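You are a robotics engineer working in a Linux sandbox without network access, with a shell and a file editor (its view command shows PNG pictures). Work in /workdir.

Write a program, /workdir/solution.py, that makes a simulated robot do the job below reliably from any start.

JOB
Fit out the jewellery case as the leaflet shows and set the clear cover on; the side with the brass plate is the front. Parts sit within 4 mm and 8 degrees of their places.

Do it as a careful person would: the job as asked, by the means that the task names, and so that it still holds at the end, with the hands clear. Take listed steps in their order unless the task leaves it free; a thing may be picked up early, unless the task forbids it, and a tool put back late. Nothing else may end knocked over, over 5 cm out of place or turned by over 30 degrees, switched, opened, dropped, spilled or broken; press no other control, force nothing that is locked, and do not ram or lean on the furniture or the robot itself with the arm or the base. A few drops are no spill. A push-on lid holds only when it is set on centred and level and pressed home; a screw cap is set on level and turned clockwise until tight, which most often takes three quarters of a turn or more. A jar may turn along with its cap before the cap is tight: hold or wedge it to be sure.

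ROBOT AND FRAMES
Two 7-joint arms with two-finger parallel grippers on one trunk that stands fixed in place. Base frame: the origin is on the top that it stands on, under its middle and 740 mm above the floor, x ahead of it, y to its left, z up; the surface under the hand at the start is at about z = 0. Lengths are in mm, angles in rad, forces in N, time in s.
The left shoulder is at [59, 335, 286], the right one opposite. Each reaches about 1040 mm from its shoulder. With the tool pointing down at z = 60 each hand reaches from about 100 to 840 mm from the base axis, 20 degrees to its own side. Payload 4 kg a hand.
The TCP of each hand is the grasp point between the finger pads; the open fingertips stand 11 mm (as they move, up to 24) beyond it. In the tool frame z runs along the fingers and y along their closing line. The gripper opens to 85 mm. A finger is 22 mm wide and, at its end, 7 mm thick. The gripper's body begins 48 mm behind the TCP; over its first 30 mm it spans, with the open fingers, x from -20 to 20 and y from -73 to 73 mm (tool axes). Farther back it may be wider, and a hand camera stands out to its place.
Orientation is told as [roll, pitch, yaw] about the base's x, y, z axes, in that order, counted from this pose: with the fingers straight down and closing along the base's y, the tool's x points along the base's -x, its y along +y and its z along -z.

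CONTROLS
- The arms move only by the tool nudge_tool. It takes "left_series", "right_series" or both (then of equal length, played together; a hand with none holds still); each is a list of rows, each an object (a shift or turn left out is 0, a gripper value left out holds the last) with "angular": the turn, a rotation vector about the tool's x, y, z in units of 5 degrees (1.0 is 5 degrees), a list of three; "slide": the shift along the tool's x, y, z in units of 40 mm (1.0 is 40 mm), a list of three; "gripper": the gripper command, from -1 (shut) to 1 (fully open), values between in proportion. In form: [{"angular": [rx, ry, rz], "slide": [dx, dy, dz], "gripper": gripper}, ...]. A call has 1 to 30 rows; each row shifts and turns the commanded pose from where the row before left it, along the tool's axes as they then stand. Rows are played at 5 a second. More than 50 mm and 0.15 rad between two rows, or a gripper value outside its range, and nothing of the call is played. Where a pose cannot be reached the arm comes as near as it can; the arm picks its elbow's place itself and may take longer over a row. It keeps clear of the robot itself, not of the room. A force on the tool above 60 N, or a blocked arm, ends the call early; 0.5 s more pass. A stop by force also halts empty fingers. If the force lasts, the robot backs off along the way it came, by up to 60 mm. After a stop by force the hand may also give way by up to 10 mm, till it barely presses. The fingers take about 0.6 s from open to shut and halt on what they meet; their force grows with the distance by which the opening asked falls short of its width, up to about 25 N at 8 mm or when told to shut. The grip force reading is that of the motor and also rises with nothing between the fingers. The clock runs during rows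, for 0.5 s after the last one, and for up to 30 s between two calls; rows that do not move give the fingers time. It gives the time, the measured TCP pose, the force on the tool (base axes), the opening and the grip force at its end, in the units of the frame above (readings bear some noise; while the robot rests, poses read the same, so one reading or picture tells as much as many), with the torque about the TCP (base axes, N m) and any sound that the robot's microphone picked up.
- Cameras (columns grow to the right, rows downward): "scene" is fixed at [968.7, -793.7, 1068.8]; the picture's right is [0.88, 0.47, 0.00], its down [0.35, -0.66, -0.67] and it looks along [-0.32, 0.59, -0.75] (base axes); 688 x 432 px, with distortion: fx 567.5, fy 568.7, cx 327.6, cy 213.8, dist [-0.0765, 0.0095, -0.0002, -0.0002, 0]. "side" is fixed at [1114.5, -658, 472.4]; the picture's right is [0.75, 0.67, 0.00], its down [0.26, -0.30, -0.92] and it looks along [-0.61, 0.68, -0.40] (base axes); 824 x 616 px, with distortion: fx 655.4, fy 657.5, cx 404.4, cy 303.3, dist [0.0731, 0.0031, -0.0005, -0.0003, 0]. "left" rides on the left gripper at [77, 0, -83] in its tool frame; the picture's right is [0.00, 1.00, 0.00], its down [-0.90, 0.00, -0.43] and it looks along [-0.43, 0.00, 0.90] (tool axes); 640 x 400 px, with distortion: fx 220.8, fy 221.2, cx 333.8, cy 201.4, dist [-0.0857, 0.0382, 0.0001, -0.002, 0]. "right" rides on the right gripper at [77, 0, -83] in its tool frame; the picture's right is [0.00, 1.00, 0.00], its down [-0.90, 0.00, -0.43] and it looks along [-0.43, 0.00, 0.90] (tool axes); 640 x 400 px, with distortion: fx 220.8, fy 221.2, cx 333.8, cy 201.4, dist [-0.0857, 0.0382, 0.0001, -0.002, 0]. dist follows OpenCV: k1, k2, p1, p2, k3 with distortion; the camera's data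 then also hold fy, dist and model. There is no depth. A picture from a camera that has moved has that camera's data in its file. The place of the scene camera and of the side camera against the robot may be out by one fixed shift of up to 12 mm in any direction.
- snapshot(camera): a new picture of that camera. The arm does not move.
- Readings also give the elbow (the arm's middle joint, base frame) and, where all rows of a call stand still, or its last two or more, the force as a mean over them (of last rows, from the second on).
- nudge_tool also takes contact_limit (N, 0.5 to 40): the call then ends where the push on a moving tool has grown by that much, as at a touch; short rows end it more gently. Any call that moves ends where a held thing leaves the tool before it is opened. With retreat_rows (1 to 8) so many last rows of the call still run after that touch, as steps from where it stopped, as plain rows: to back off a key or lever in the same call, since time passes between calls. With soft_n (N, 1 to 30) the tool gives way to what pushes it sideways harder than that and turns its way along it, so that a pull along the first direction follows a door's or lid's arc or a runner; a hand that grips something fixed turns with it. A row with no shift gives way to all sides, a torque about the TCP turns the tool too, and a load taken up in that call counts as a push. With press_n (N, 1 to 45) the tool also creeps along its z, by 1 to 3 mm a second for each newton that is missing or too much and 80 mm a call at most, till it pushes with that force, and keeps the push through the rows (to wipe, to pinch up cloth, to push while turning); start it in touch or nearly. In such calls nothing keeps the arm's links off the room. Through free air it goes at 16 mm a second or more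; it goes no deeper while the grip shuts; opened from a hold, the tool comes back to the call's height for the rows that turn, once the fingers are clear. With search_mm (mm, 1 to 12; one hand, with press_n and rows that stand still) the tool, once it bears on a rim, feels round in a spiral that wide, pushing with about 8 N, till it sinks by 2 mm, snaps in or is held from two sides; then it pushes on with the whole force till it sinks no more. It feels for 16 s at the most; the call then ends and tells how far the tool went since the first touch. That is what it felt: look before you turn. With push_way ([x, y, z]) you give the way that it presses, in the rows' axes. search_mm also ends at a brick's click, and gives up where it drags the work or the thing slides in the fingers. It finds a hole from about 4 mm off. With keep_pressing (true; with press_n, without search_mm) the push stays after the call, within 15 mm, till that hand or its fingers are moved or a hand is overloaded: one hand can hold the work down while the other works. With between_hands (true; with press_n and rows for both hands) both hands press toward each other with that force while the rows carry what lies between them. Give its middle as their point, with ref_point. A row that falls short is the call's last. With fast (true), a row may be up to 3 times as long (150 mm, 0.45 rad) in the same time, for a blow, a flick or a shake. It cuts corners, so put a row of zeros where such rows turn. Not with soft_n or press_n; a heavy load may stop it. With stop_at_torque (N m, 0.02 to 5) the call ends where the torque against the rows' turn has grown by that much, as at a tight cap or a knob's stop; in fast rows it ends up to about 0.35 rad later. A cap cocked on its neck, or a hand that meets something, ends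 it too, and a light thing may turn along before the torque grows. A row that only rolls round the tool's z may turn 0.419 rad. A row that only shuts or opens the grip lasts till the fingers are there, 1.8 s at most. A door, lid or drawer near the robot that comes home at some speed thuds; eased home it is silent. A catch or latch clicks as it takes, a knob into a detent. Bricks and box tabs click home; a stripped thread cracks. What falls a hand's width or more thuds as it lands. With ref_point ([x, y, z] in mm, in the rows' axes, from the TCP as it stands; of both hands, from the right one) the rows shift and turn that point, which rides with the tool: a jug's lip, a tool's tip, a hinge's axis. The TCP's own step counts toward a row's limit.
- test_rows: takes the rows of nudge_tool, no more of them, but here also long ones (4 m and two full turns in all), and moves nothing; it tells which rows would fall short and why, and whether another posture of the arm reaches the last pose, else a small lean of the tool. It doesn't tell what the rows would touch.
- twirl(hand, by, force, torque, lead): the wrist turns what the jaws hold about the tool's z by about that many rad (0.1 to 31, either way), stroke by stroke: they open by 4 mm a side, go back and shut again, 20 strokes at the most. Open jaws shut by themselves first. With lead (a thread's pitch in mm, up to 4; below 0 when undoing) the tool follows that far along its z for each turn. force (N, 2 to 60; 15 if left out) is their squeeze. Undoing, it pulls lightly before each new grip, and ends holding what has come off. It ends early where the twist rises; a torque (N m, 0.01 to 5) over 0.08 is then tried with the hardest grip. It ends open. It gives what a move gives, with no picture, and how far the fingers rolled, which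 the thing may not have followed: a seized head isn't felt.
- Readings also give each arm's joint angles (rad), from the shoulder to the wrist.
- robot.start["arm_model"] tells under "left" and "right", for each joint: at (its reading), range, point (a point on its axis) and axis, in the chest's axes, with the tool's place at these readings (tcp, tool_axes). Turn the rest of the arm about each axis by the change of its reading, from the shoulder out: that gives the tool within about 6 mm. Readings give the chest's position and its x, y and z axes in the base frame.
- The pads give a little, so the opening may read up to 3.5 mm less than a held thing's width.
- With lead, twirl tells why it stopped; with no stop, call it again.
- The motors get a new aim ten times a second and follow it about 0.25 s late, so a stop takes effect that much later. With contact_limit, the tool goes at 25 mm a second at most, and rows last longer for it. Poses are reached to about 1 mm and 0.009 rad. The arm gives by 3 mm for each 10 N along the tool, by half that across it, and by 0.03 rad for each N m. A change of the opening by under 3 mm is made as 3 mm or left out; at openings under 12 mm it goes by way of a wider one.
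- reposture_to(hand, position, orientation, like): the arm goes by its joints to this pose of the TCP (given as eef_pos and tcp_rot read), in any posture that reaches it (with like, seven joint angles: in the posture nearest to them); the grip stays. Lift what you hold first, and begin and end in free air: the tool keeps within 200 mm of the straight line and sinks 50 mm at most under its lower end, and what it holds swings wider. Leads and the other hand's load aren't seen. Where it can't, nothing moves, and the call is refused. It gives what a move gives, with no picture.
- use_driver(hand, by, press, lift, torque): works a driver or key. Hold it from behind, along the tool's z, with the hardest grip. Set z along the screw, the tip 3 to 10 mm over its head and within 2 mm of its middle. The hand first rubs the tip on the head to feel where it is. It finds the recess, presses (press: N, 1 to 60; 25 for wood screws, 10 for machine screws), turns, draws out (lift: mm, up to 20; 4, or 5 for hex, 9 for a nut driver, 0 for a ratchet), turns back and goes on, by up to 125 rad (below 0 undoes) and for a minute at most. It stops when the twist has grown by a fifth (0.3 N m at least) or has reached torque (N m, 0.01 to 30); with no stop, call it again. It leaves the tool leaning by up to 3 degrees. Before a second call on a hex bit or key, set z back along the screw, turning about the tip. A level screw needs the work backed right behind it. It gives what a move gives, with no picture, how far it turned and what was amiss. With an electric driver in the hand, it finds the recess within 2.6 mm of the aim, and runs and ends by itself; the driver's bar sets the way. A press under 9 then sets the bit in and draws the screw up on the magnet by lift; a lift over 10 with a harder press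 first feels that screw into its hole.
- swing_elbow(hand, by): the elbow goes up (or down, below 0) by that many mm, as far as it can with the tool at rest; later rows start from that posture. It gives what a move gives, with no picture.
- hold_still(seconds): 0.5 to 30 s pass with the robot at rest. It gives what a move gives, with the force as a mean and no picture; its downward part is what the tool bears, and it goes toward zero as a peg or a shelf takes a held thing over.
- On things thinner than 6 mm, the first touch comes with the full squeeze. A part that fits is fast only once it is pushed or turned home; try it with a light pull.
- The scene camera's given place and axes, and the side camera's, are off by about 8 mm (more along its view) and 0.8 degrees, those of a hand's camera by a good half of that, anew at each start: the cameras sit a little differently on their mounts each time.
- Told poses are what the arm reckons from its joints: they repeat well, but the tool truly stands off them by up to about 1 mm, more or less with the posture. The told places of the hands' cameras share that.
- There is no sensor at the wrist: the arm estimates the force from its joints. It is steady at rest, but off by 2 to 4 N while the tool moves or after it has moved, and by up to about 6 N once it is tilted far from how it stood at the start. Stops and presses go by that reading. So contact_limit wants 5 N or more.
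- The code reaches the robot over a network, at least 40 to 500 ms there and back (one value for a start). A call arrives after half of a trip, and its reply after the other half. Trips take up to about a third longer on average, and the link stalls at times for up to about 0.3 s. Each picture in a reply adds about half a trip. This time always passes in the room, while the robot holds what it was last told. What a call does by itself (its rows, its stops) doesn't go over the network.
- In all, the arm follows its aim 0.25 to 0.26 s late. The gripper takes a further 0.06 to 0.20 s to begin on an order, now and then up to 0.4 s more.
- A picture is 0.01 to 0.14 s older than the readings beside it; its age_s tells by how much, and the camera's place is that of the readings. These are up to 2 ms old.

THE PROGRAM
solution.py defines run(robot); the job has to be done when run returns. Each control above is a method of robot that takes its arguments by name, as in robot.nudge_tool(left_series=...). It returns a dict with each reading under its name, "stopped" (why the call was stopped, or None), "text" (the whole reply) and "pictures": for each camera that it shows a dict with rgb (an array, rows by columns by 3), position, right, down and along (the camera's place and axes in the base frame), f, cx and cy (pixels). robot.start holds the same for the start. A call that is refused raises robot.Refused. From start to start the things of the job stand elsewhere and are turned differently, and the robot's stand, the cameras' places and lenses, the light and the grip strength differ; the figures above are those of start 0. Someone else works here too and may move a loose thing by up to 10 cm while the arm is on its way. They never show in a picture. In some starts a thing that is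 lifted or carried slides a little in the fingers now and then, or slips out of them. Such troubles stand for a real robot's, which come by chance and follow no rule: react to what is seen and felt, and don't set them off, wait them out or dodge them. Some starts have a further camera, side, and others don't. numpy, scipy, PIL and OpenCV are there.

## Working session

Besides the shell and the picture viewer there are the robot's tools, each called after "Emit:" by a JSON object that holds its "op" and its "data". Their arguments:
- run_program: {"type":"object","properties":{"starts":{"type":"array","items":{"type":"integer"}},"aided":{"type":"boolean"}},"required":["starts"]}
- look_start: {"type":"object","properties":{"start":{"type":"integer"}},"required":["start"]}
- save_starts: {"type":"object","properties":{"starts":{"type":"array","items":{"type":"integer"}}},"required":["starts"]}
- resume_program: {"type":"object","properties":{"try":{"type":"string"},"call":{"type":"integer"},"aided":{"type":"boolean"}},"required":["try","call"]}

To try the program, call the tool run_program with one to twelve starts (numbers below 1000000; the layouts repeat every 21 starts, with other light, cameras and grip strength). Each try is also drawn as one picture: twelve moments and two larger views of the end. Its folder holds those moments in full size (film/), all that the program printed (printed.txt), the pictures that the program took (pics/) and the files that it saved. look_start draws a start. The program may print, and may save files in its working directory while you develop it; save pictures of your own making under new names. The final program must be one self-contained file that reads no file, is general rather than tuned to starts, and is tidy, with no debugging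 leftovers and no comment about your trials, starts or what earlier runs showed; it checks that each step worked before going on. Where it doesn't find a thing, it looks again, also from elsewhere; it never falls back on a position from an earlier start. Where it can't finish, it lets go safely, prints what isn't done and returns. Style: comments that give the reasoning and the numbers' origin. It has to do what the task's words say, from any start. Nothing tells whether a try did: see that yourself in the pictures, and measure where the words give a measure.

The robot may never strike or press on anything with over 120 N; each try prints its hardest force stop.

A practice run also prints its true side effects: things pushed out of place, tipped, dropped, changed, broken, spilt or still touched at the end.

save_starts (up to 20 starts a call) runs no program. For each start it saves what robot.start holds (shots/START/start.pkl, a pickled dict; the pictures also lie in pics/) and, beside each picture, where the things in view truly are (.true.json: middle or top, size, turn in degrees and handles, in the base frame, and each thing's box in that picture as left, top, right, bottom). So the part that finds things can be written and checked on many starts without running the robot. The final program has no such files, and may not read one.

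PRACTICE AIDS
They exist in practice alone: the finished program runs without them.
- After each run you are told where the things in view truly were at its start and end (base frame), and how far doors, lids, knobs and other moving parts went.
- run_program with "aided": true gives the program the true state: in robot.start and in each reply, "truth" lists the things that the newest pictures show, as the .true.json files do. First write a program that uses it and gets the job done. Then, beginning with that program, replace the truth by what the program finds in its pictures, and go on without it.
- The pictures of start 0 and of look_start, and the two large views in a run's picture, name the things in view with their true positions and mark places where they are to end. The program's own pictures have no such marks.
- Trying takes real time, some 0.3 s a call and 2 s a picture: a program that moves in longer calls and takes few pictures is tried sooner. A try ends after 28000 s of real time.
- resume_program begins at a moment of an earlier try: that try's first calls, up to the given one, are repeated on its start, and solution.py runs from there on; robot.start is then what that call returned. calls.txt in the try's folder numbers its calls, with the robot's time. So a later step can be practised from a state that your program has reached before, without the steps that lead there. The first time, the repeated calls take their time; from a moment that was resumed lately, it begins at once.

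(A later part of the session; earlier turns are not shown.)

```bash
cd /workdir; cat dev/p1_base.py dev/p2_parts.py
```

```text
"""Fits out the jewellery case as its leaflet shows and sets the clear cover on.

Everything is measured with the hands' cameras, by fitting the outlines of known shapes to the
pictures. Lengths are in mm and angles in rad; a pose is a 4 x 4 matrix in the base frame.
"""
import collections
import functools
import itertools
import math

import cv2
import numpy as np
from scipy.spatial import ConvexHull
from scipy.spatial.transform import Rotation

DEG = math.pi / 180
DOWN = np.diag([-1.0, 1.0, -1.0])  # the tool's axes at roll = pitch = yaw = 0
inv = np.linalg.inv
norm = np.linalg.norm


# ------------------------------------------------------------------------------------ poses

def pose(place=(0, 0, 0), axes=np.eye(3)):
    T = np.eye(4)
    T[:3, :3], T[:3, 3] = axes, place
    return T


def shift(x=0.0, y=0.0, z=0.0):
    return pose((x, y, z))


def turn(x=0.0, y=0.0, z=0.0):
    """The turn by a rotation vector, as a pose."""
    return pose(axes=Rotation.from_rotvec((x, y, z)).as_matrix())


def apply(T, points):
    return np.asarray(points, float) @ T[:3, :3].T + T[:3, 3]


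def rotvec(T):
    return Rotation.from_matrix(T[:3, :3]).as_rotvec()


def heading(v):
    return math.atan2(v[1], v[0])


def lean(T):
    """How far a pose's z is from upright."""
    return math.acos(np.clip(T[2, 2], -1, 1))


def pointing_down(place, yaw, tilt=0.0):
    """A tool pose; a tilt above 0 swings the fingers toward the side that the camera is on."""
    return shift(*place) @ turn(z=yaw) @ pose(axes=DOWN) @ turn(y=tilt)


def unit(v):
    return v / np.maximum(norm(v, axis=-1, keepdims=True), 1e-9)


def ramp(value, low, high):
    return np.clip((value - low) / (high - low), 0, 1)


# ----------------------------------------------------------------------------------- shapes

class Solid:
    """The convex hull of some points."""

    def __init__(self, points):
        self.points = np.array(points, float)
        self.hull = ConvexHull(self.points)
        self.planes = np.unique(self.hull.equations.round(6), axis=0)

    def edges(self):
        """Yields the two ends of each edge and the normals of the faces that meet there."""
        normals = self.hull.equations[:, :3]
        for i, (corners, others) in enumerate(zip(self.hull.simplices, self.hull.neighbors)):
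            for k, j in enumerate(others):
                if j > i and normals[i] @ normals[j] < 0.9999:
                    yield *self.points[np.delete(corners, k)], normals[i], normals[j]

    def distance(self, points):
        """Distance from the surface, below 0 inside; too small only off the corners."""
        return (points @ self.planes[:, :3].T + self.planes[:, 3]).max(axis=-1)

    def span(self, origin, rays):
        """Where origin + t * ray enters and leaves the solid; it misses where enters > leaves."""
        rate = rays @ self.planes[:, :3].T
        t = -(self.planes[:, :3] @ origin + self.planes[:, 3]) / np.where(rate == 0, 1e-12, rate)
        return np.where(rate < 0, t, -np.inf).max(axis=1), np.where(rate >= 0, t, np.inf).min(axis=1)


def box(xs, ys, zs):
    return Solid(list(itertools.product(xs, ys, zs)))


def lathe(*rings):
    """A solid of revolution about z, from (radius, z) pairs."""
    angles = np.arange(20) * math.pi / 10
    return Solid([(r * math.cos(a), r * math.sin(a), z) for r, z in rings for a in angles])


def loaf(length, width, height, radius):
    """A block round its middle with flat ends across x and the two upper long edges rounded."""
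    arc = [(width / 2 - radius * (1 - math.cos(a)), height / 2 - radius * (1 - math.sin(a)))
           for a in np.linspace(0, math.pi / 2, 7)]
    profile = arc + [(width / 2, -height / 2)]
    return Solid([(x, s * y, z) for x in (-length / 2, length / 2) for s in (-1, 1) for y, z in profile])


class Shape:
    """A rigid thing made of convex solids, with sample points along its edges."""

    def __init__(self, name, colour, solids, spacing=3.0):
        self.name, self.colour, self.solids = name, colour, solids
        self.corners = np.vstack([s.points for s in solids])
        self.low, self.high = self.corners.min(axis=0), self.corners.max(axis=0)
        self.middle, self.radius = (self.low + self.high) / 2, norm(self.high - self.low) / 2
        samples = []
        for solid in solids:
            for a, b, one, other in solid.edges():
                count = max(1, round(norm(b - a) / spacing))
                samples += [(a + (b - a) * (k + 0.5) / count, unit(b - a), one, other) for k in range(count)]
        points, _, one, other = samples = np.array(samples).transpose(1, 0, 2)
        # Of the four quarters round a real edge one is filled (a ridge) or three are (a nook).
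        filled = sum(self.distance(points + 0.2 * (i * one + j * other)) < 0
                     for i in (-1, 1) for j in (-1, 1))
        self.sharp = (one * other).sum(axis=1) < 0.7
        real = np.where(self.sharp, filled % 2 == 1, self.distance(points + 0.1 * (one + other)) > 0)
        self.points, self.along, self.one, self.other = samples[:, real]
        self.sharp = self.sharp[real]

    def distance(self, points):
        return np.min([s.distance(points) for s in self.solids], axis=0)

    def blocks(self, origin, points, reach=1.0):
        """Which sight lines from origin meet the shape before reach times the way to the points."""
        met = np.zeros(len(points), bool)
        for solid in self.solids:
            enters, leaves = solid.span(origin, points - origin)
            met |= (enters < leaves - 1e-4) & (enters < reach) & (leaves > 0)
        return met

    def outline(self, origin, pixel):
        """The edge samples seen from origin, given the angle that a pixel takes up.

        Gives their indices, the way across each edge (outward on the contour), and which lie on
        the contour. Inner edges within 3.5 pixels of the contour would be taken for it.
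        """
        rays = self.points - origin
        facing = (rays * self.one).sum(axis=1) < 0, (rays * self.other).sum(axis=1) < 0
        index = np.flatnonzero(np.where(self.sharp, facing[0] | facing[1], facing[0] != facing[1]))
        points, rays = self.points[index], rays[index]
        across = unit(np.cross(rays, self.along[index]))
        across *= np.where((across * (self.one + self.other)[index]).sum(axis=1) < 0, -1, 1)[:, None]
        step = across * pixel * norm(rays, axis=1, keepdims=True)
        contour = ~self.blocks(origin, points + 0.3 * step, np.inf)
        inner = self.blocks(origin, points + 3.5 * step, np.inf) & self.blocks(origin, points - 3.5 * step, np.inf)
        keep = ~self.blocks(origin, points, 0.995) & (contour | inner & self.sharp[index])
        return index[keep], across[keep], contour[keep]


class Thing:
    """A shape at a pose."""

    def __init__(self, shape, T):
        self.shape, self.T = shape, T

    @property
    def middle(self):
        return apply(self.T, self.shape.middle)

    def distance(self, points):
        return self.shape.distance(apply(inv(self.T), points))

    def near_sight(self, origin, target, radius):
        """Whether it comes within radius of the straight line from origin to target."""
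        way = target - origin
        along = np.clip((self.middle - origin) @ way / max(way @ way, 1e-9), 0, 1)
        return norm(origin + along * way - self.middle) < radius + self.shape.radius


def tip_reach(gap):
    """How far the fingertips stand beyond the TCP: they swing on 57 mm links, 11 mm when open."""
    return math.sqrt(57 ** 2 - (gap / 2 - 5.5) ** 2) - 32.4


def gripper(gap):
    """The gripper at an opening, in the tool frame, traced from the hand cameras' pictures."""
    tip, face = tip_reach(gap), gap / 2
    solids = [box((-38, 38), (-45, 45), (-170, -66)), box((-20, 20), (-45, 45), (-70, -48))]
    for side in (-1, 1):
        def slices(*rows):
            return Solid([(x, side * y, z) for half, ys, z in rows for x in (-half, half) for y in ys])
        solids += [slices((11, (face, face + 7.5), tip), (11, (face, face + 7.5), tip - 38)),
                   slices((7, (face, face + 7.5), tip - 8), (7, (face, face + 15), tip - 38)),
                   slices((14, (face + 1, face + 15), tip - 37), (14, (face + 1, face + 33), tip - 47),
                          (14, (face + 1, face + 33), tip - 57)),
                   slices((20, (face + 1, face + 15), tip - 40), (20, (face + 1, face + 33), tip - 52),
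                          (20, (6, 70), -80))]
    return solids


# The sizes of the kit were measured by fitting these shapes to close pictures from many sides.
# The case's frame lies under its middle, with x along its length and the brass plate toward -y.
PLINTH, RIM, FLOOR = 10.0, 38.0, 12.3
CASE = Shape("case", "dark", [
    box((-117, 117), (-82, 82), (0, PLINTH)), box((-100, 100), (-65, 65), (PLINTH, FLOOR)),
    *(box((-106.2, 106.2), (s * 65, s * 71.2), (PLINTH, RIM)) for s in (-1, 1)),
    *(box((s * 100, s * 106.2), (-65, 65), (PLINTH, RIM)) for s in (-1, 1))], spacing=4)
LONG = Shape("long divider", "wood", [box((-102.5, 102.5), (-2, 2), (-12, 0)), *(
    box(xs, (-2, 2), (0, 12)) for xs in ((-102.5, -53.5), (-48.5, -2.5), (2.5, 48.5), (53.5, 102.5)))], spacing=2)
SHORT = Shape("short divider", "wood", [box((-67.5, 67.5), (-2, 2), (-12, 12))], spacing=2)
ROLL = Shape("ring roll", "teal", [loaf(44.2, 30, 36.8, 13.5)], spacing=2)
PILLOW = Shape("watch pillow", "pink", [loaf(44.2, 59.8, 36.8, 14)], spacing=2)
CONE = Shape("ring cone", "white", [box((-22.3, 22.3), (-30, 30), (0, 6)),
                                    lathe((11.8, 6), (7.9, 41), (4.1, 46.5))], spacing=2)
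KNOB = Shape("knob", "mauve", [lathe((7, 62.4), (11, 66.4), (11, 78), (7, 82))], spacing=2)
COVER = Shape("cover", "glass", [box((-111.7, 111.7), (-77, 77), (0, 55)), *KNOB.solids], spacing=3)

# The leaflet's steps in their order: each part with its seat in the case's frame. Dividers at
# x = 0 and +-51 and at y = 0 leave cells of 47 x 63 mm inside the lining.
STEPS = [(LONG, shift(0, 0, FLOOR + 12)),
         *((SHORT, shift(x, 0, FLOOR + 12) @ turn(z=math.pi / 2)) for x in (0, -51, 51)),
         *((ROLL, shift(x, y, FLOOR + 18.4)) for x in (-25.5, 76.5) for y in (-49.5, -18.3)),
         (CONE, shift(-76.5, -33.5, FLOOR)),
         *((PILLOW, shift(x, 33.5, FLOOR + 18.4)) for x in (-76.5, 25.5)),
         (COVER, shift(0, 0, PLINTH))]
```

```bash
cd /workdir; cat dev/p3_see.py
```

```text
# ---------------------------------------------------------------------------------- pictures

class Eye:
    """What is known about one hand's camera at this start."""

    def __init__(self):
        self.fix = np.eye(4)  # from its told pose to its true one
        self.doubt = 7.0      # how far off it may still be
        self.table = None     # the table's colour as it sees it, for its white balance


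class View:
    """One picture of a hand's camera, with the tool's pose and opening at the time."""

    def __init__(self, picture, eye, tool, gap):
        self.eye, self.tool, self.gap = eye, tool, gap
        self.rgb = np.asarray(picture["rgb"], np.float32)
        axes = np.stack([picture["right"], picture["down"], picture["along"]], axis=1)
        self.told = pose(picture["position"], Rotation.from_matrix(axes).as_matrix())
        self.focal = np.array([picture["f"], picture.get("fy", picture["f"])])
        self.centre = np.array([picture["cx"], picture["cy"]])
        self.dist = picture.get("dist", (0, 0, 0, 0, 0))
        self.maps = {}
        if eye.table is None:
            eye.table = self.table_colour()

    @property
    def pose(self):
        return self.told @ self.eye.fix

    def pixels(self, local):
        """Where points given in the camera's frame show, by OpenCV's lens model."""
        k1, k2, p1, p2, k3 = self.dist
        x, y = np.moveaxis(np.clip(local[..., :2] / np.maximum(local[..., 2:], 1.0), -3, 3), -1, 0)
        r2 = x * x + y * y
        radial = 1 + r2 * (k1 + r2 * (k2 + r2 * k3))
        bent = (x * radial + 2 * p1 * x * y + p2 * (r2 + 2 * x * x),
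                y * radial + p1 * (r2 + 2 * y * y) + 2 * p2 * x * y)
        return np.stack(bent, axis=-1) * self.focal + self.centre

    def project(self, points):
        return self.pixels(apply(inv(self.pose), points))

    @staticmethod
    def read(image, pixels):
        """An image's values at pixels, interpolated; 0 outside."""
        flat = pixels.reshape(-1, 2).astype(np.float32)
        grid = np.resize(flat, (len(flat) // 1024 + 1, 1024, 2))  # remap takes only so many columns
        values = cv2.remap(image, grid, None, cv2.INTER_LINEAR).reshape(-1, *image.shape[2:])
        return values[:len(flat)].reshape(pixels.shape[:-1] + image.shape[2:])

    def free(self, pixels):
        """Which pixels lie in the picture and clear of the hand's own fingers."""
        key = "free", self.eye.doubt
        if key not in self.maps:
            mask = np.zeros(self.rgb.shape[:2], np.uint8)
            mask[4:-4, 4:-4] = 1
            for solid in gripper(self.gap):
                points = np.vstack([np.linspace(a, b, 12) for a, b, _, _ in solid.edges()])
                local = apply(inv(self.pose) @ self.tool, points)
                outline = cv2.convexHull(self.pixels(local[local[:, 2] > 25]).clip(-900, 1500).astype(np.int32))
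                cv2.fillConvexPoly(mask, outline, 0)
            size = 2 * round(2.5 * self.eye.doubt) + 1  # a millimetre at the fingers is 2.5 pixels
            self.maps[key] = cv2.erode(mask, np.ones((size, size)), borderValue=1).astype(np.float32)
            self.maps[key][[0, 1, 2, 3, -4, -3, -2, -1]] = 0
        return self.read(self.maps[key], pixels) > 0.9

    def table_colour(self):
        """The median of the bright, warm pixels over the strip where the kit is laid out."""
        x, y = np.meshgrid(np.arange(330, 640, 6), np.arange(-450, 600, 6))
        pixels = self.project(np.stack([x, y, 0 * x], axis=-1).reshape(-1, 3))
        logs = np.log(self.read(self.rgb, pixels[self.free(pixels)]) + 6)
        warm = (logs[:, 0] - logs[:, 2] > 0.2) & (logs[:, 1] - logs[:, 2] > 0.1)
        bright = logs[:, 1] > np.percentile(logs[:, 1], 55)
        return np.median(logs[warm & bright] if (warm & bright).sum() > 50 else logs[bright], axis=0)

    def ratios(self):
        """Log ratios against the table's colour: red - green, blue - green, and green."""
        logs = np.log(cv2.GaussianBlur(self.rgb, (0, 0), 0.7) + 6) - self.eye.table
        red, blue, light = logs[..., 0] - logs[..., 1], logs[..., 2] - logs[..., 1], logs[..., 1]
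        table = light[(abs(red) < 0.05) & (abs(blue) < 0.07) & (light > -0.5)]
        return red, blue, light - (np.percentile(table, 70) if len(table) > 3000 else 0)  # the exposure varies

    def likeness(self, colour):
        """How much each pixel looks like a material, from 0 to 1.

        The ratios measure: rolls (-.7, .23, -.3), pillows (.18, .37, 0), the knob (.11, .31, -.5),
        the lining (.33, .42, -.9), boards (-.18, .31, -.6), the cone (-.12, .2, .15), dividers 0.
        """
        if colour not in self.maps:
            red, blue, light = self.ratios
            magenta = ramp(red, -0.02, 0.1) * ramp(blue, 0.14, 0.28)
            self.maps[colour] = {
                "teal": lambda: ramp(red, -0.27, -0.45),
                "pink": lambda: magenta * ramp(light, -1.1, -0.4),
                "mauve": lambda: magenta,
                "dark": lambda: ramp(light, -0.1, -1.0),
                "white": lambda: ramp(light, -0.5, -0.05) * ramp(blue, 0.06, 0.15) * ramp(red, 0.04, -0.03),
                "board": lambda: ramp(red, -0.05, -0.12) * ramp(red, -0.4, -0.3) * ramp(blue, 0.18, 0.26),
                "wood": lambda: ramp(blue, 0.27, 0.15) * ramp(red, -0.25, -0.15) * ramp(light, -1.6, -1.1),
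            }[colour]().astype(np.float32)
        return self.maps[colour]


def find_edges(view, shape, T, reach, others=()):
    """Looks within reach pixels of the outline of shape at pose T for the picture's edges.

    A wide search takes only the contour, where the shape's material ends. A narrow one takes any
    change of colour, which places an edge without bias. others are things that may hide it.
    Gives, for all samples in sight: model points, normals in the picture, offsets, and strengths.
    """
    camera = view.pose[:3, 3]
    index, across, contour = shape.outline(apply(inv(T), camera), 1 / view.focal[0])
    points = shape.points[index]
    world = apply(T, points)
    pixels = view.project(world)
    tangent = view.project(apply(T, points + 0.1 * shape.along[index])) - pixels
    normal = unit(tangent[:, ::-1] * (1, -1))
    normal *= np.sign(((view.project(apply(T, points + 0.1 * across)) - pixels) * normal).sum(axis=1))[:, None]
    wide = reach > 3 and shape.colour != "glass"
    keep = view.free(pixels) & (contour | (not wide))
    for other in others:
        if other.near_sight(camera, apply(T, shape.middle), shape.radius):
            back = inv(other.T)
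            for nudge in (-1.5, 1.5):
                beside = world + nudge * across @ T[:3, :3].T
                keep &= ~other.shape.blocks(apply(back, camera), apply(back, beside), 0.97)
    points, pixels, normal = points[keep], pixels[keep], normal[keep]

    steps = np.arange(-reach - 1.5, reach + 1.51, 0.5)
    lines = pixels[:, None] + steps[:, None] * normal[:, None]
    image = view.likeness(shape.colour) if wide else view.rgb
    sideways = normal[:, None, ::-1] * (1, -1)
    profile = sum(view.read(image, lines + k * sideways) for k in (-1.5, 0, 1.5)) / 3
    change = profile[:, 4:] - profile[:, :-4]  # over 2 pixels, about the width of the blur
    strength = -60 * change if wide else norm(change, axis=-1)
    steps = steps[2:-2]
    peak = (strength[:, 1:-1] >= strength[:, :-2]) & (strength[:, 1:-1] >= strength[:, 2:])
    merit = peak * strength[:, 1:-1] * np.exp(-0.5 * (steps[1:-1] / reach) ** 2)
    best, rows = merit.argmax(axis=1) + 1, np.arange(len(points))
    before, top, after = (strength[rows, best + k] for k in (-1, 0, 1))
    offset = steps[best] + 0.25 * np.clip((before - after) / np.minimum(before - 2 * top + after, -1e-6), -2, 2)
    found = peak[rows, best - 1] & view.free(pixels + offset[:, None] * normal)
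    return points, normal, offset, np.where(found, np.maximum(top, 0), 0)


FREE = (0.5, 0.5, 0.5, 50, 50, 50)             # spreads of a pose: three turns, three shifts
STANDING = (0.002, 0.002, 0.5, 50, 50, 0.5)    # flat on something of known height
MOUNT = (0.01, 0.01, 0.01, 4, 4, 8)            # a hand's camera: 0.5 degrees and 4 mm, more along its view


def fit(shape, views, T, spread=FREE, reaches=(10, 6, 4, 2.5, 2, 1.5), axes=np.eye(3), others=(), eye=None):
    """Moves the pose T till the shape's outline lies on the edges in the views.

    spread tells how far it may go, about and along axes. With eye, that camera's place on its
    mount is fitted too. Gives the pose and the share of the outline that lies on an edge.
    """
    prior, support = T, 0.0
    stiffness = 1 / np.square(np.r_[spread, MOUNT if eye else [1e-6] * 6])
    for reach in reaches:
        matches = [(view, *find_edges(view, shape, T, reach, others)) for view in views]
        aims = [view.project(apply(T, points)) + offset[:, None] * normal
                for view, points, normal, offset, _ in matches]
        for width in (reach, 0.5 * reach, 0.3 * reach):
            gone = np.zeros(12)
            gone[:6] = np.r_[rotvec(T @ inv(prior)) @ axes, (T - prior)[:3, 3] @ axes]
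            if eye:
                gone[6:] = np.r_[rotvec(eye.fix), eye.fix[:3, 3]]
            matrix, pull, hits = np.diag(stiffness), -stiffness * gone, []
            for (view, points, normal, _, strength), aim in zip(matches, aims):
                world = apply(T, points)
                local = apply(inv(view.pose), world)
                pixels = view.pixels(local)
                miss = ((aim - pixels) * normal).sum(axis=1)
                slope = np.stack([((view.pixels(local + step) - pixels) * normal).sum(axis=1) * 100
                                  for step in np.eye(3) / 100], axis=1)
                outer = slope @ view.pose[:3, :3].T
                jacobian = np.hstack([np.cross(world - T[:3, 3], outer) @ axes, outer @ axes,
                                      -np.cross(local, slope), -slope])
                # Neighbouring samples err alike, so each counts as a 1 pixel measurement at best.
                weight = ramp(strength, 3, 20) / (1 + (miss / width) ** 2) ** 2
                matrix += jacobian.T @ (jacobian * weight[:, None])
                pull += jacobian.T @ (weight * miss)
                hits.append((strength > 5) & (abs(miss) < max(1.0, 0.3 * reach)))
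            step = np.linalg.solve(matrix, pull)
            T = pose(T[:3, 3] + axes @ step[3:6], turn(*axes @ step[:3])[:3, :3] @ T[:3, :3])
            if eye:
                eye.fix = eye.fix @ shift(*step[9:]) @ turn(*step[6:9])
            hits = np.concatenate(hits)
            support = hits.sum() / max(len(hits), 25)
    return T, support
```

```bash
cd /workdir; cat dev/p4_find.py dev/p5_arm.py
```

```text
# ---------------------------------------------------------------------------- finding things

CELL = 2.0                            # the grain of maps from above
BOARD = 6.0                           # the thickness of the two boards
FOUND = 0.45                          # real things fit with merits over 0.6, look-alikes under 0.4
LEANING = (0.2, 0.2, 0.5, 50, 50, 5)  # on a board, on the table, or across a board's edge

# Heights at which a thing is solid over its footprint, be it on the table or on a board.
LEVELS = {CASE: (14, 35), LONG: (8, 27), SHORT: (8, 27), ROLL: (10, 26), PILLOW: (10, 26),
          CONE: (9,), KNOB: (77,)}


def round_about(place, radius):
    """A region: its least and greatest x, and its least and greatest y."""
    return place[0] - radius, place[0] + radius, place[1] - radius, place[1] + radius


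def map_from_above(views, colour, levels, region):
    """For each cell of a region, how much all the levels over it look like a material."""
    x, y = np.meshgrid(np.arange(*region[:2], CELL), np.arange(*region[2:], CELL))
    total, count = np.zeros(x.shape, np.float32), np.zeros(x.shape, np.float32)
    for view in views:
        pixels = view.project(np.stack([np.stack([x, y, 0 * x + z], axis=-1) for z in levels]))
        weight = view.free(pixels).all(axis=0) / (1 + (np.hypot(x - view.pose[0, 3], y - view.pose[1, 3]) / 250) ** 4)
        total += weight * view.read(view.likeness(colour), pixels).min(axis=0)
        count += weight
    return x, y, total / np.maximum(count, 0.05)


def leaflet_edge(views):
    """The x of the leaflet's foot: nothing else is so white over 200 mm."""
    x, _, white = map_from_above(views, "white", (2,), (200, 500, -500, 650))
    return float(np.max(x[cv2.blur(white, (3, 100)) > 0.6], initial=230))


def footprints(shape, views, region, most):
    """Up to most places (x, y, yaw) where the map from above matches a shape's footprint."""
    x, y, likeness = map_from_above(views, shape.colour, LEVELS[shape], region)
    cells = np.stack([x, y, 0 * x], axis=-1)
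    half = shape.high[:2]
    steps = np.arange(-(norm(half) // CELL) - 9, norm(half) // CELL + 10) * CELL
    grid = np.stack([*np.meshgrid(steps, steps), np.zeros((len(steps),) * 2)], axis=-1)
    yaws = np.arange(0, math.pi, 4 / norm(half))
    match = []
    for yaw in yaws:
        local = apply(turn(z=-yaw), grid)[..., :2]
        outside = (abs(local) - half).max(axis=-1)
        inside, around = outside < (-10 if shape is CASE else 0.5), (outside > 7) & (outside < 14)
        quarters = [around & (local * signs > 0).all(axis=-1) for signs in itertools.product((-1, 1), repeat=2)]
        match.append(cv2.filter2D(likeness, -1, inside / inside.sum())
                     - np.max([cv2.filter2D(likeness, -1, quarter / quarter.sum()) for quarter in quarters], axis=0))
    best, which = np.max(match, axis=0), np.argmax(match, axis=0)
    places = []
    while len(places) < most and best.max() > 0.05:
        k = np.unravel_index(best.argmax(), best.shape)
        places.append((x[k], y[k], yaws[which[k]], best[k]))
        local = apply(inv(shift(x[k], y[k]) @ turn(z=yaws[which[k]])), cells)
        best[(abs(local[..., :2]) < half + 12).all(axis=-1)] = 0
    return places


def nearest_views(views, place, count):
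    """The views that show a place, the closest first."""
    ring = np.add(place, [(0, 0, 0), (10, 10, 0), (10, -10, 0), (-10, 10, 0), (-10, -10, 0)])
    showing = [view for view in views if view.free(view.project(ring)).sum() >= 3]
    return sorted(showing, key=lambda view: norm(view.pose[:3, 3] - place))[:count]


def contrast(shape, views, T, others=()):
    """How much more a shape's contour has its material's colour inside than outside.

    The worst quarter of its length counts, so that a short divider can't pass for the long one.
    """
    values, quarters = [], []
    for view in views:
        points, normal, _, _ = find_edges(view, shape, T, 3.1, others)
        pixels, likeness = view.project(apply(T, points)), view.likeness(shape.colour)
        inside = np.maximum(view.read(likeness, pixels - 1.3 * normal), view.read(likeness, pixels - 3 * normal))
        values.extend(inside - view.read(likeness, pixels + 2.5 * normal))
        quarters.extend(np.digitize(points[:, 0], np.array([-0.5, 0, 0.5]) * shape.high[0]))
    values, quarters = np.array(values), np.array(quarters)
    return min((values[quarters == k].mean() for k in range(4) if (quarters == k).sum() > 4), default=0.0)


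def resting(shape, attitude, x, y, yaw, level):
    """The pose in which a shape, turned by attitude, lies on a level with its middle over x, y."""
    corners = apply(attitude, shape.corners)
    middle = (corners.min(axis=0) + corners.max(axis=0)) / 2
    return shift(x, y, level) @ turn(z=yaw) @ shift(-middle[0], -middle[1], -corners[:, 2].min()) @ attitude


def refit(shape, views, T, others=(), reaches=(6, 4, 2.5, 2, 1.5)):
    """Fits a thing that is about at T; gives its pose and a merit up to 1."""
    if shape is COVER:
        T, _ = fit(KNOB, views, T, (0.002, 0.002, 0.002, 50, 50, 2), reaches, others=others)
        T, support = fit(COVER, views, T, (0.002, 0.002, 0.1, 5, 5, 1), (3, 2.5, 2, 1.5), others=others)
        return T, min(1.0, 1.5 * support) * ramp(contrast(KNOB, views, T, others), 0, 0.4)
    spread = LEANING if shape in (ROLL, PILLOW, CONE) else STANDING
    T, support = fit(shape, views, T, spread, reaches, others=others)
    return T, support * ramp(contrast(shape, views, T, others), 0, 0.4)


def fit_at(shape, views, x, y, yaw, others=()):
    """Fits a thing that lies about x, y in whichever way; gives its pose and a merit up to 1."""
    if shape is COVER:  # the knob gives its place; take the turn that its faint edges agree with best
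        T, _ = fit(KNOB, views, shift(x, y, BOARD), (0.002, 0.002, 0.002, 50, 50, 2), (8, 5, 3, 2), others=others)
        T = max((T @ turn(z=yaw) for yaw in np.arange(0, math.pi, 2 * DEG)),
                key=lambda T: sum(ramp(find_edges(view, COVER, T, 2.5)[3], 2, 8).sum() for view in views))
        return refit(COVER, views, T, others)
    tries = [(np.eye(4), yaw)]
    if shape in (ROLL, PILLOW, CONE):
        tries += [(np.eye(4), yaw + k * math.pi / 4) for k in (2, 1, 3)]
    if shape in (ROLL, PILLOW):
        tries += [(attitude, yaw + k * math.pi / 2) for k in range(4)
                  for attitude in (turn(x=math.pi / 2), turn(y=math.pi / 2))]
    best = np.eye(4), -1.0
    for attitude, yaw in tries:
        T = resting(shape, attitude, x, y, yaw, 0 if shape is CASE else BOARD)
        T, merit = refit(shape, views, fit(shape, views, T, STANDING, (12, 8), others=others)[0], others)
        merit -= 0.08 * (lean(T) > 0.5)  # most things stand upright
        best = max(best, (T, merit), key=lambda result: result[1])
        if merit > 0.8:
            break
    return best


def search(shape, views, region, most, others=()):
    """Up to most things of a shape in a region, the best first, that are none of the others."""
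    results = []
    for x, y, yaw, match in footprints(KNOB if shape is COVER else shape, views, region, most + 5):
        near = nearest_views(views, (x, y, 75 if shape is COVER else 20), 3)
        if near:
            T, merit = fit_at(shape, near, x, y, yaw, others)
            if merit > FOUND:
                results.append((merit + 0.5 * match, Thing(shape, T)))
    found = []
    for _, thing in sorted(results, key=lambda result: -result[0]):
        if all(other.distance(thing.middle[None]) > 4 for other in (*others, *found)):
            found.append(thing)
    return found[:most]


# --------------------------------------------------------------------------------------- arms

class Trouble(Exception):
    """A step did not work; the job looks again and tries anew."""


class Arm:
    """One arm. Rows add up on the commanded pose, which no reply tells, so it is tracked in aim."""

    WRIST = 309.5  # from the TCP back to where the wrist's axes meet, by robot.start["arm_model"]
    REACH = 722.0  # from the shoulder to that point; the arm is straight at 735

    def __init__(self, robot, side, readings):
        self.robot, self.side, self.readings, self.eye = robot, side, readings, Eye()
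        model = robot.start["arm_model"][side]
        self.shoulder = np.add(model["point"][1], robot.start["chest position"])
        self.roll_sign = -np.sign(np.dot(model["axis"][6], model["tool_axes"][2]))
        self.aim, self.asked = self.tool, None
        self.home = pointing_down((400, math.copysign(540, self.shoulder[1]), 320), math.pi)

    def read(self, name):
        return np.array(self.readings[f"{self.side}_{name}"], float)

    @property
    def tool(self):
        return pose(self.read("eef_pos"), Rotation.from_euler("xyz", self.read("tcp_rot")).as_matrix() @ DOWN)

    @property
    def gap(self):
        return float(self.read("finger_gap"))

    def look(self):
        return View(self.robot.snapshot(camera=self.side)["pictures"][self.side], self.eye, self.tool, self.gap)

    def bearing(self, place):
        return heading(place[:2] - self.shoulder[:2])

    def stretch(self, T):
        return norm(T[:3, 3] - self.WRIST * T[:3, 2] - self.shoulder)

    def twist(self, T):
        """How far the camera's side is from facing away from the shoulder; the wrist ends near pi."""
        side = np.cross(T[:3, 1], (0, 0, -1))
        return abs((heading(side) - self.bearing(T[:3, 3]) + math.pi) % (2 * math.pi) - math.pi)

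    def within_reach(self, T):
        """The pose, drawn toward the shoulder as far as needed."""
        while self.stretch(T) > self.REACH:
            T = shift(*5 * unit(self.shoulder[:2] - T[:2, 3])) @ T
        return T

    def at_height(self, T, z):
        return T if abs(z - T[2, 3]) < 1 else self.within_reach(shift(z=z - T[2, 3]) @ T)

    def play(self, rows, **options):
        """Plays rows; gives why they were stopped, or None."""
        for k in range(0, len(rows), 30):
            self.readings.update(self.robot.nudge_tool(**{f"{self.side}_series": rows[k:k + 30]}, **options))
            if self.readings["stopped"]:
                note("STOP", self.readings["text"][:400])  # dev
                self.aim = self.tool
                return self.readings["stopped"]
        return None

    def move(self, *goals, step=45.0, **options):
        """Goes straight from goal to goal in rows of step mm; gives why it was stopped, or None."""
        rows, roll = [], self.read("joint angles")[6]
        for goal in goals:
            start = self.aim
            change = goal @ inv(start)
            yaw = math.atan2(change[1, 0] - change[0, 1], change[0, 0] + change[1, 1])
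            # Of the ways round, take the one that leaves the last joint nearest to its middle.
            swung = self.bearing(goal[:3, 3]) - self.bearing(start[:3, 3])
            yaw = min((yaw + k * 2 * math.pi for k in (-1, 0, 1)), key=lambda a: abs(roll + self.roll_sign * (a - swung)))
            roll += self.roll_sign * (yaw - swung)
            rest, way = rotvec(inv(start) @ turn(z=-yaw) @ goal), goal[:3, 3] - start[:3, 3]
            count = math.ceil(max(norm(way) / step, (abs(yaw) + norm(rest)) / min(0.145, step / 100)) - 1e-6)
            for t in np.linspace(0, 1, count + 1)[1:]:
                aim = pose(start[:3, 3] + t * way, (turn(z=t * yaw) @ start @ turn(*t * rest))[:3, :3])
                row = inv(self.aim) @ aim
                rows.append({"slide": (row[:3, 3] / 40).tolist(), "angular": (rotvec(row) / (5 * DEG)).tolist()})
                self.aim = aim
        return self.play(rows, **options)

    def go(self, *goals, **options):
        """A move through free air: any stop is a trouble."""
        stopped = self.move(*goals, **options)
        if stopped:
            raise Trouble(f"the {self.side} arm was stopped: {stopped}")
        # An elbow that has sunk to the side could sweep the leaflet.
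        along = unit(self.aim[:3, 3] - self.WRIST * self.aim[:3, 2] - self.shoulder)
        out = self.read("elbow") - self.shoulder
        out -= along * (out @ along)
        sunk = norm(out) * norm(along[:2]) - out[2]
        if sunk > 0.25 * norm(out):
            self.readings.update(self.robot.swing_elbow(hand=self.side, by=float(sunk)))

    def set_gap(self, gap):
        """Asks for an opening (0 for a full squeeze) and waits till the fingers rest."""
        if gap != self.asked:
            self.play([{"gripper": min(1.0, gap / 42.5 - 1)}, {}, {}])
            self.asked = gap
        return self.gap
```

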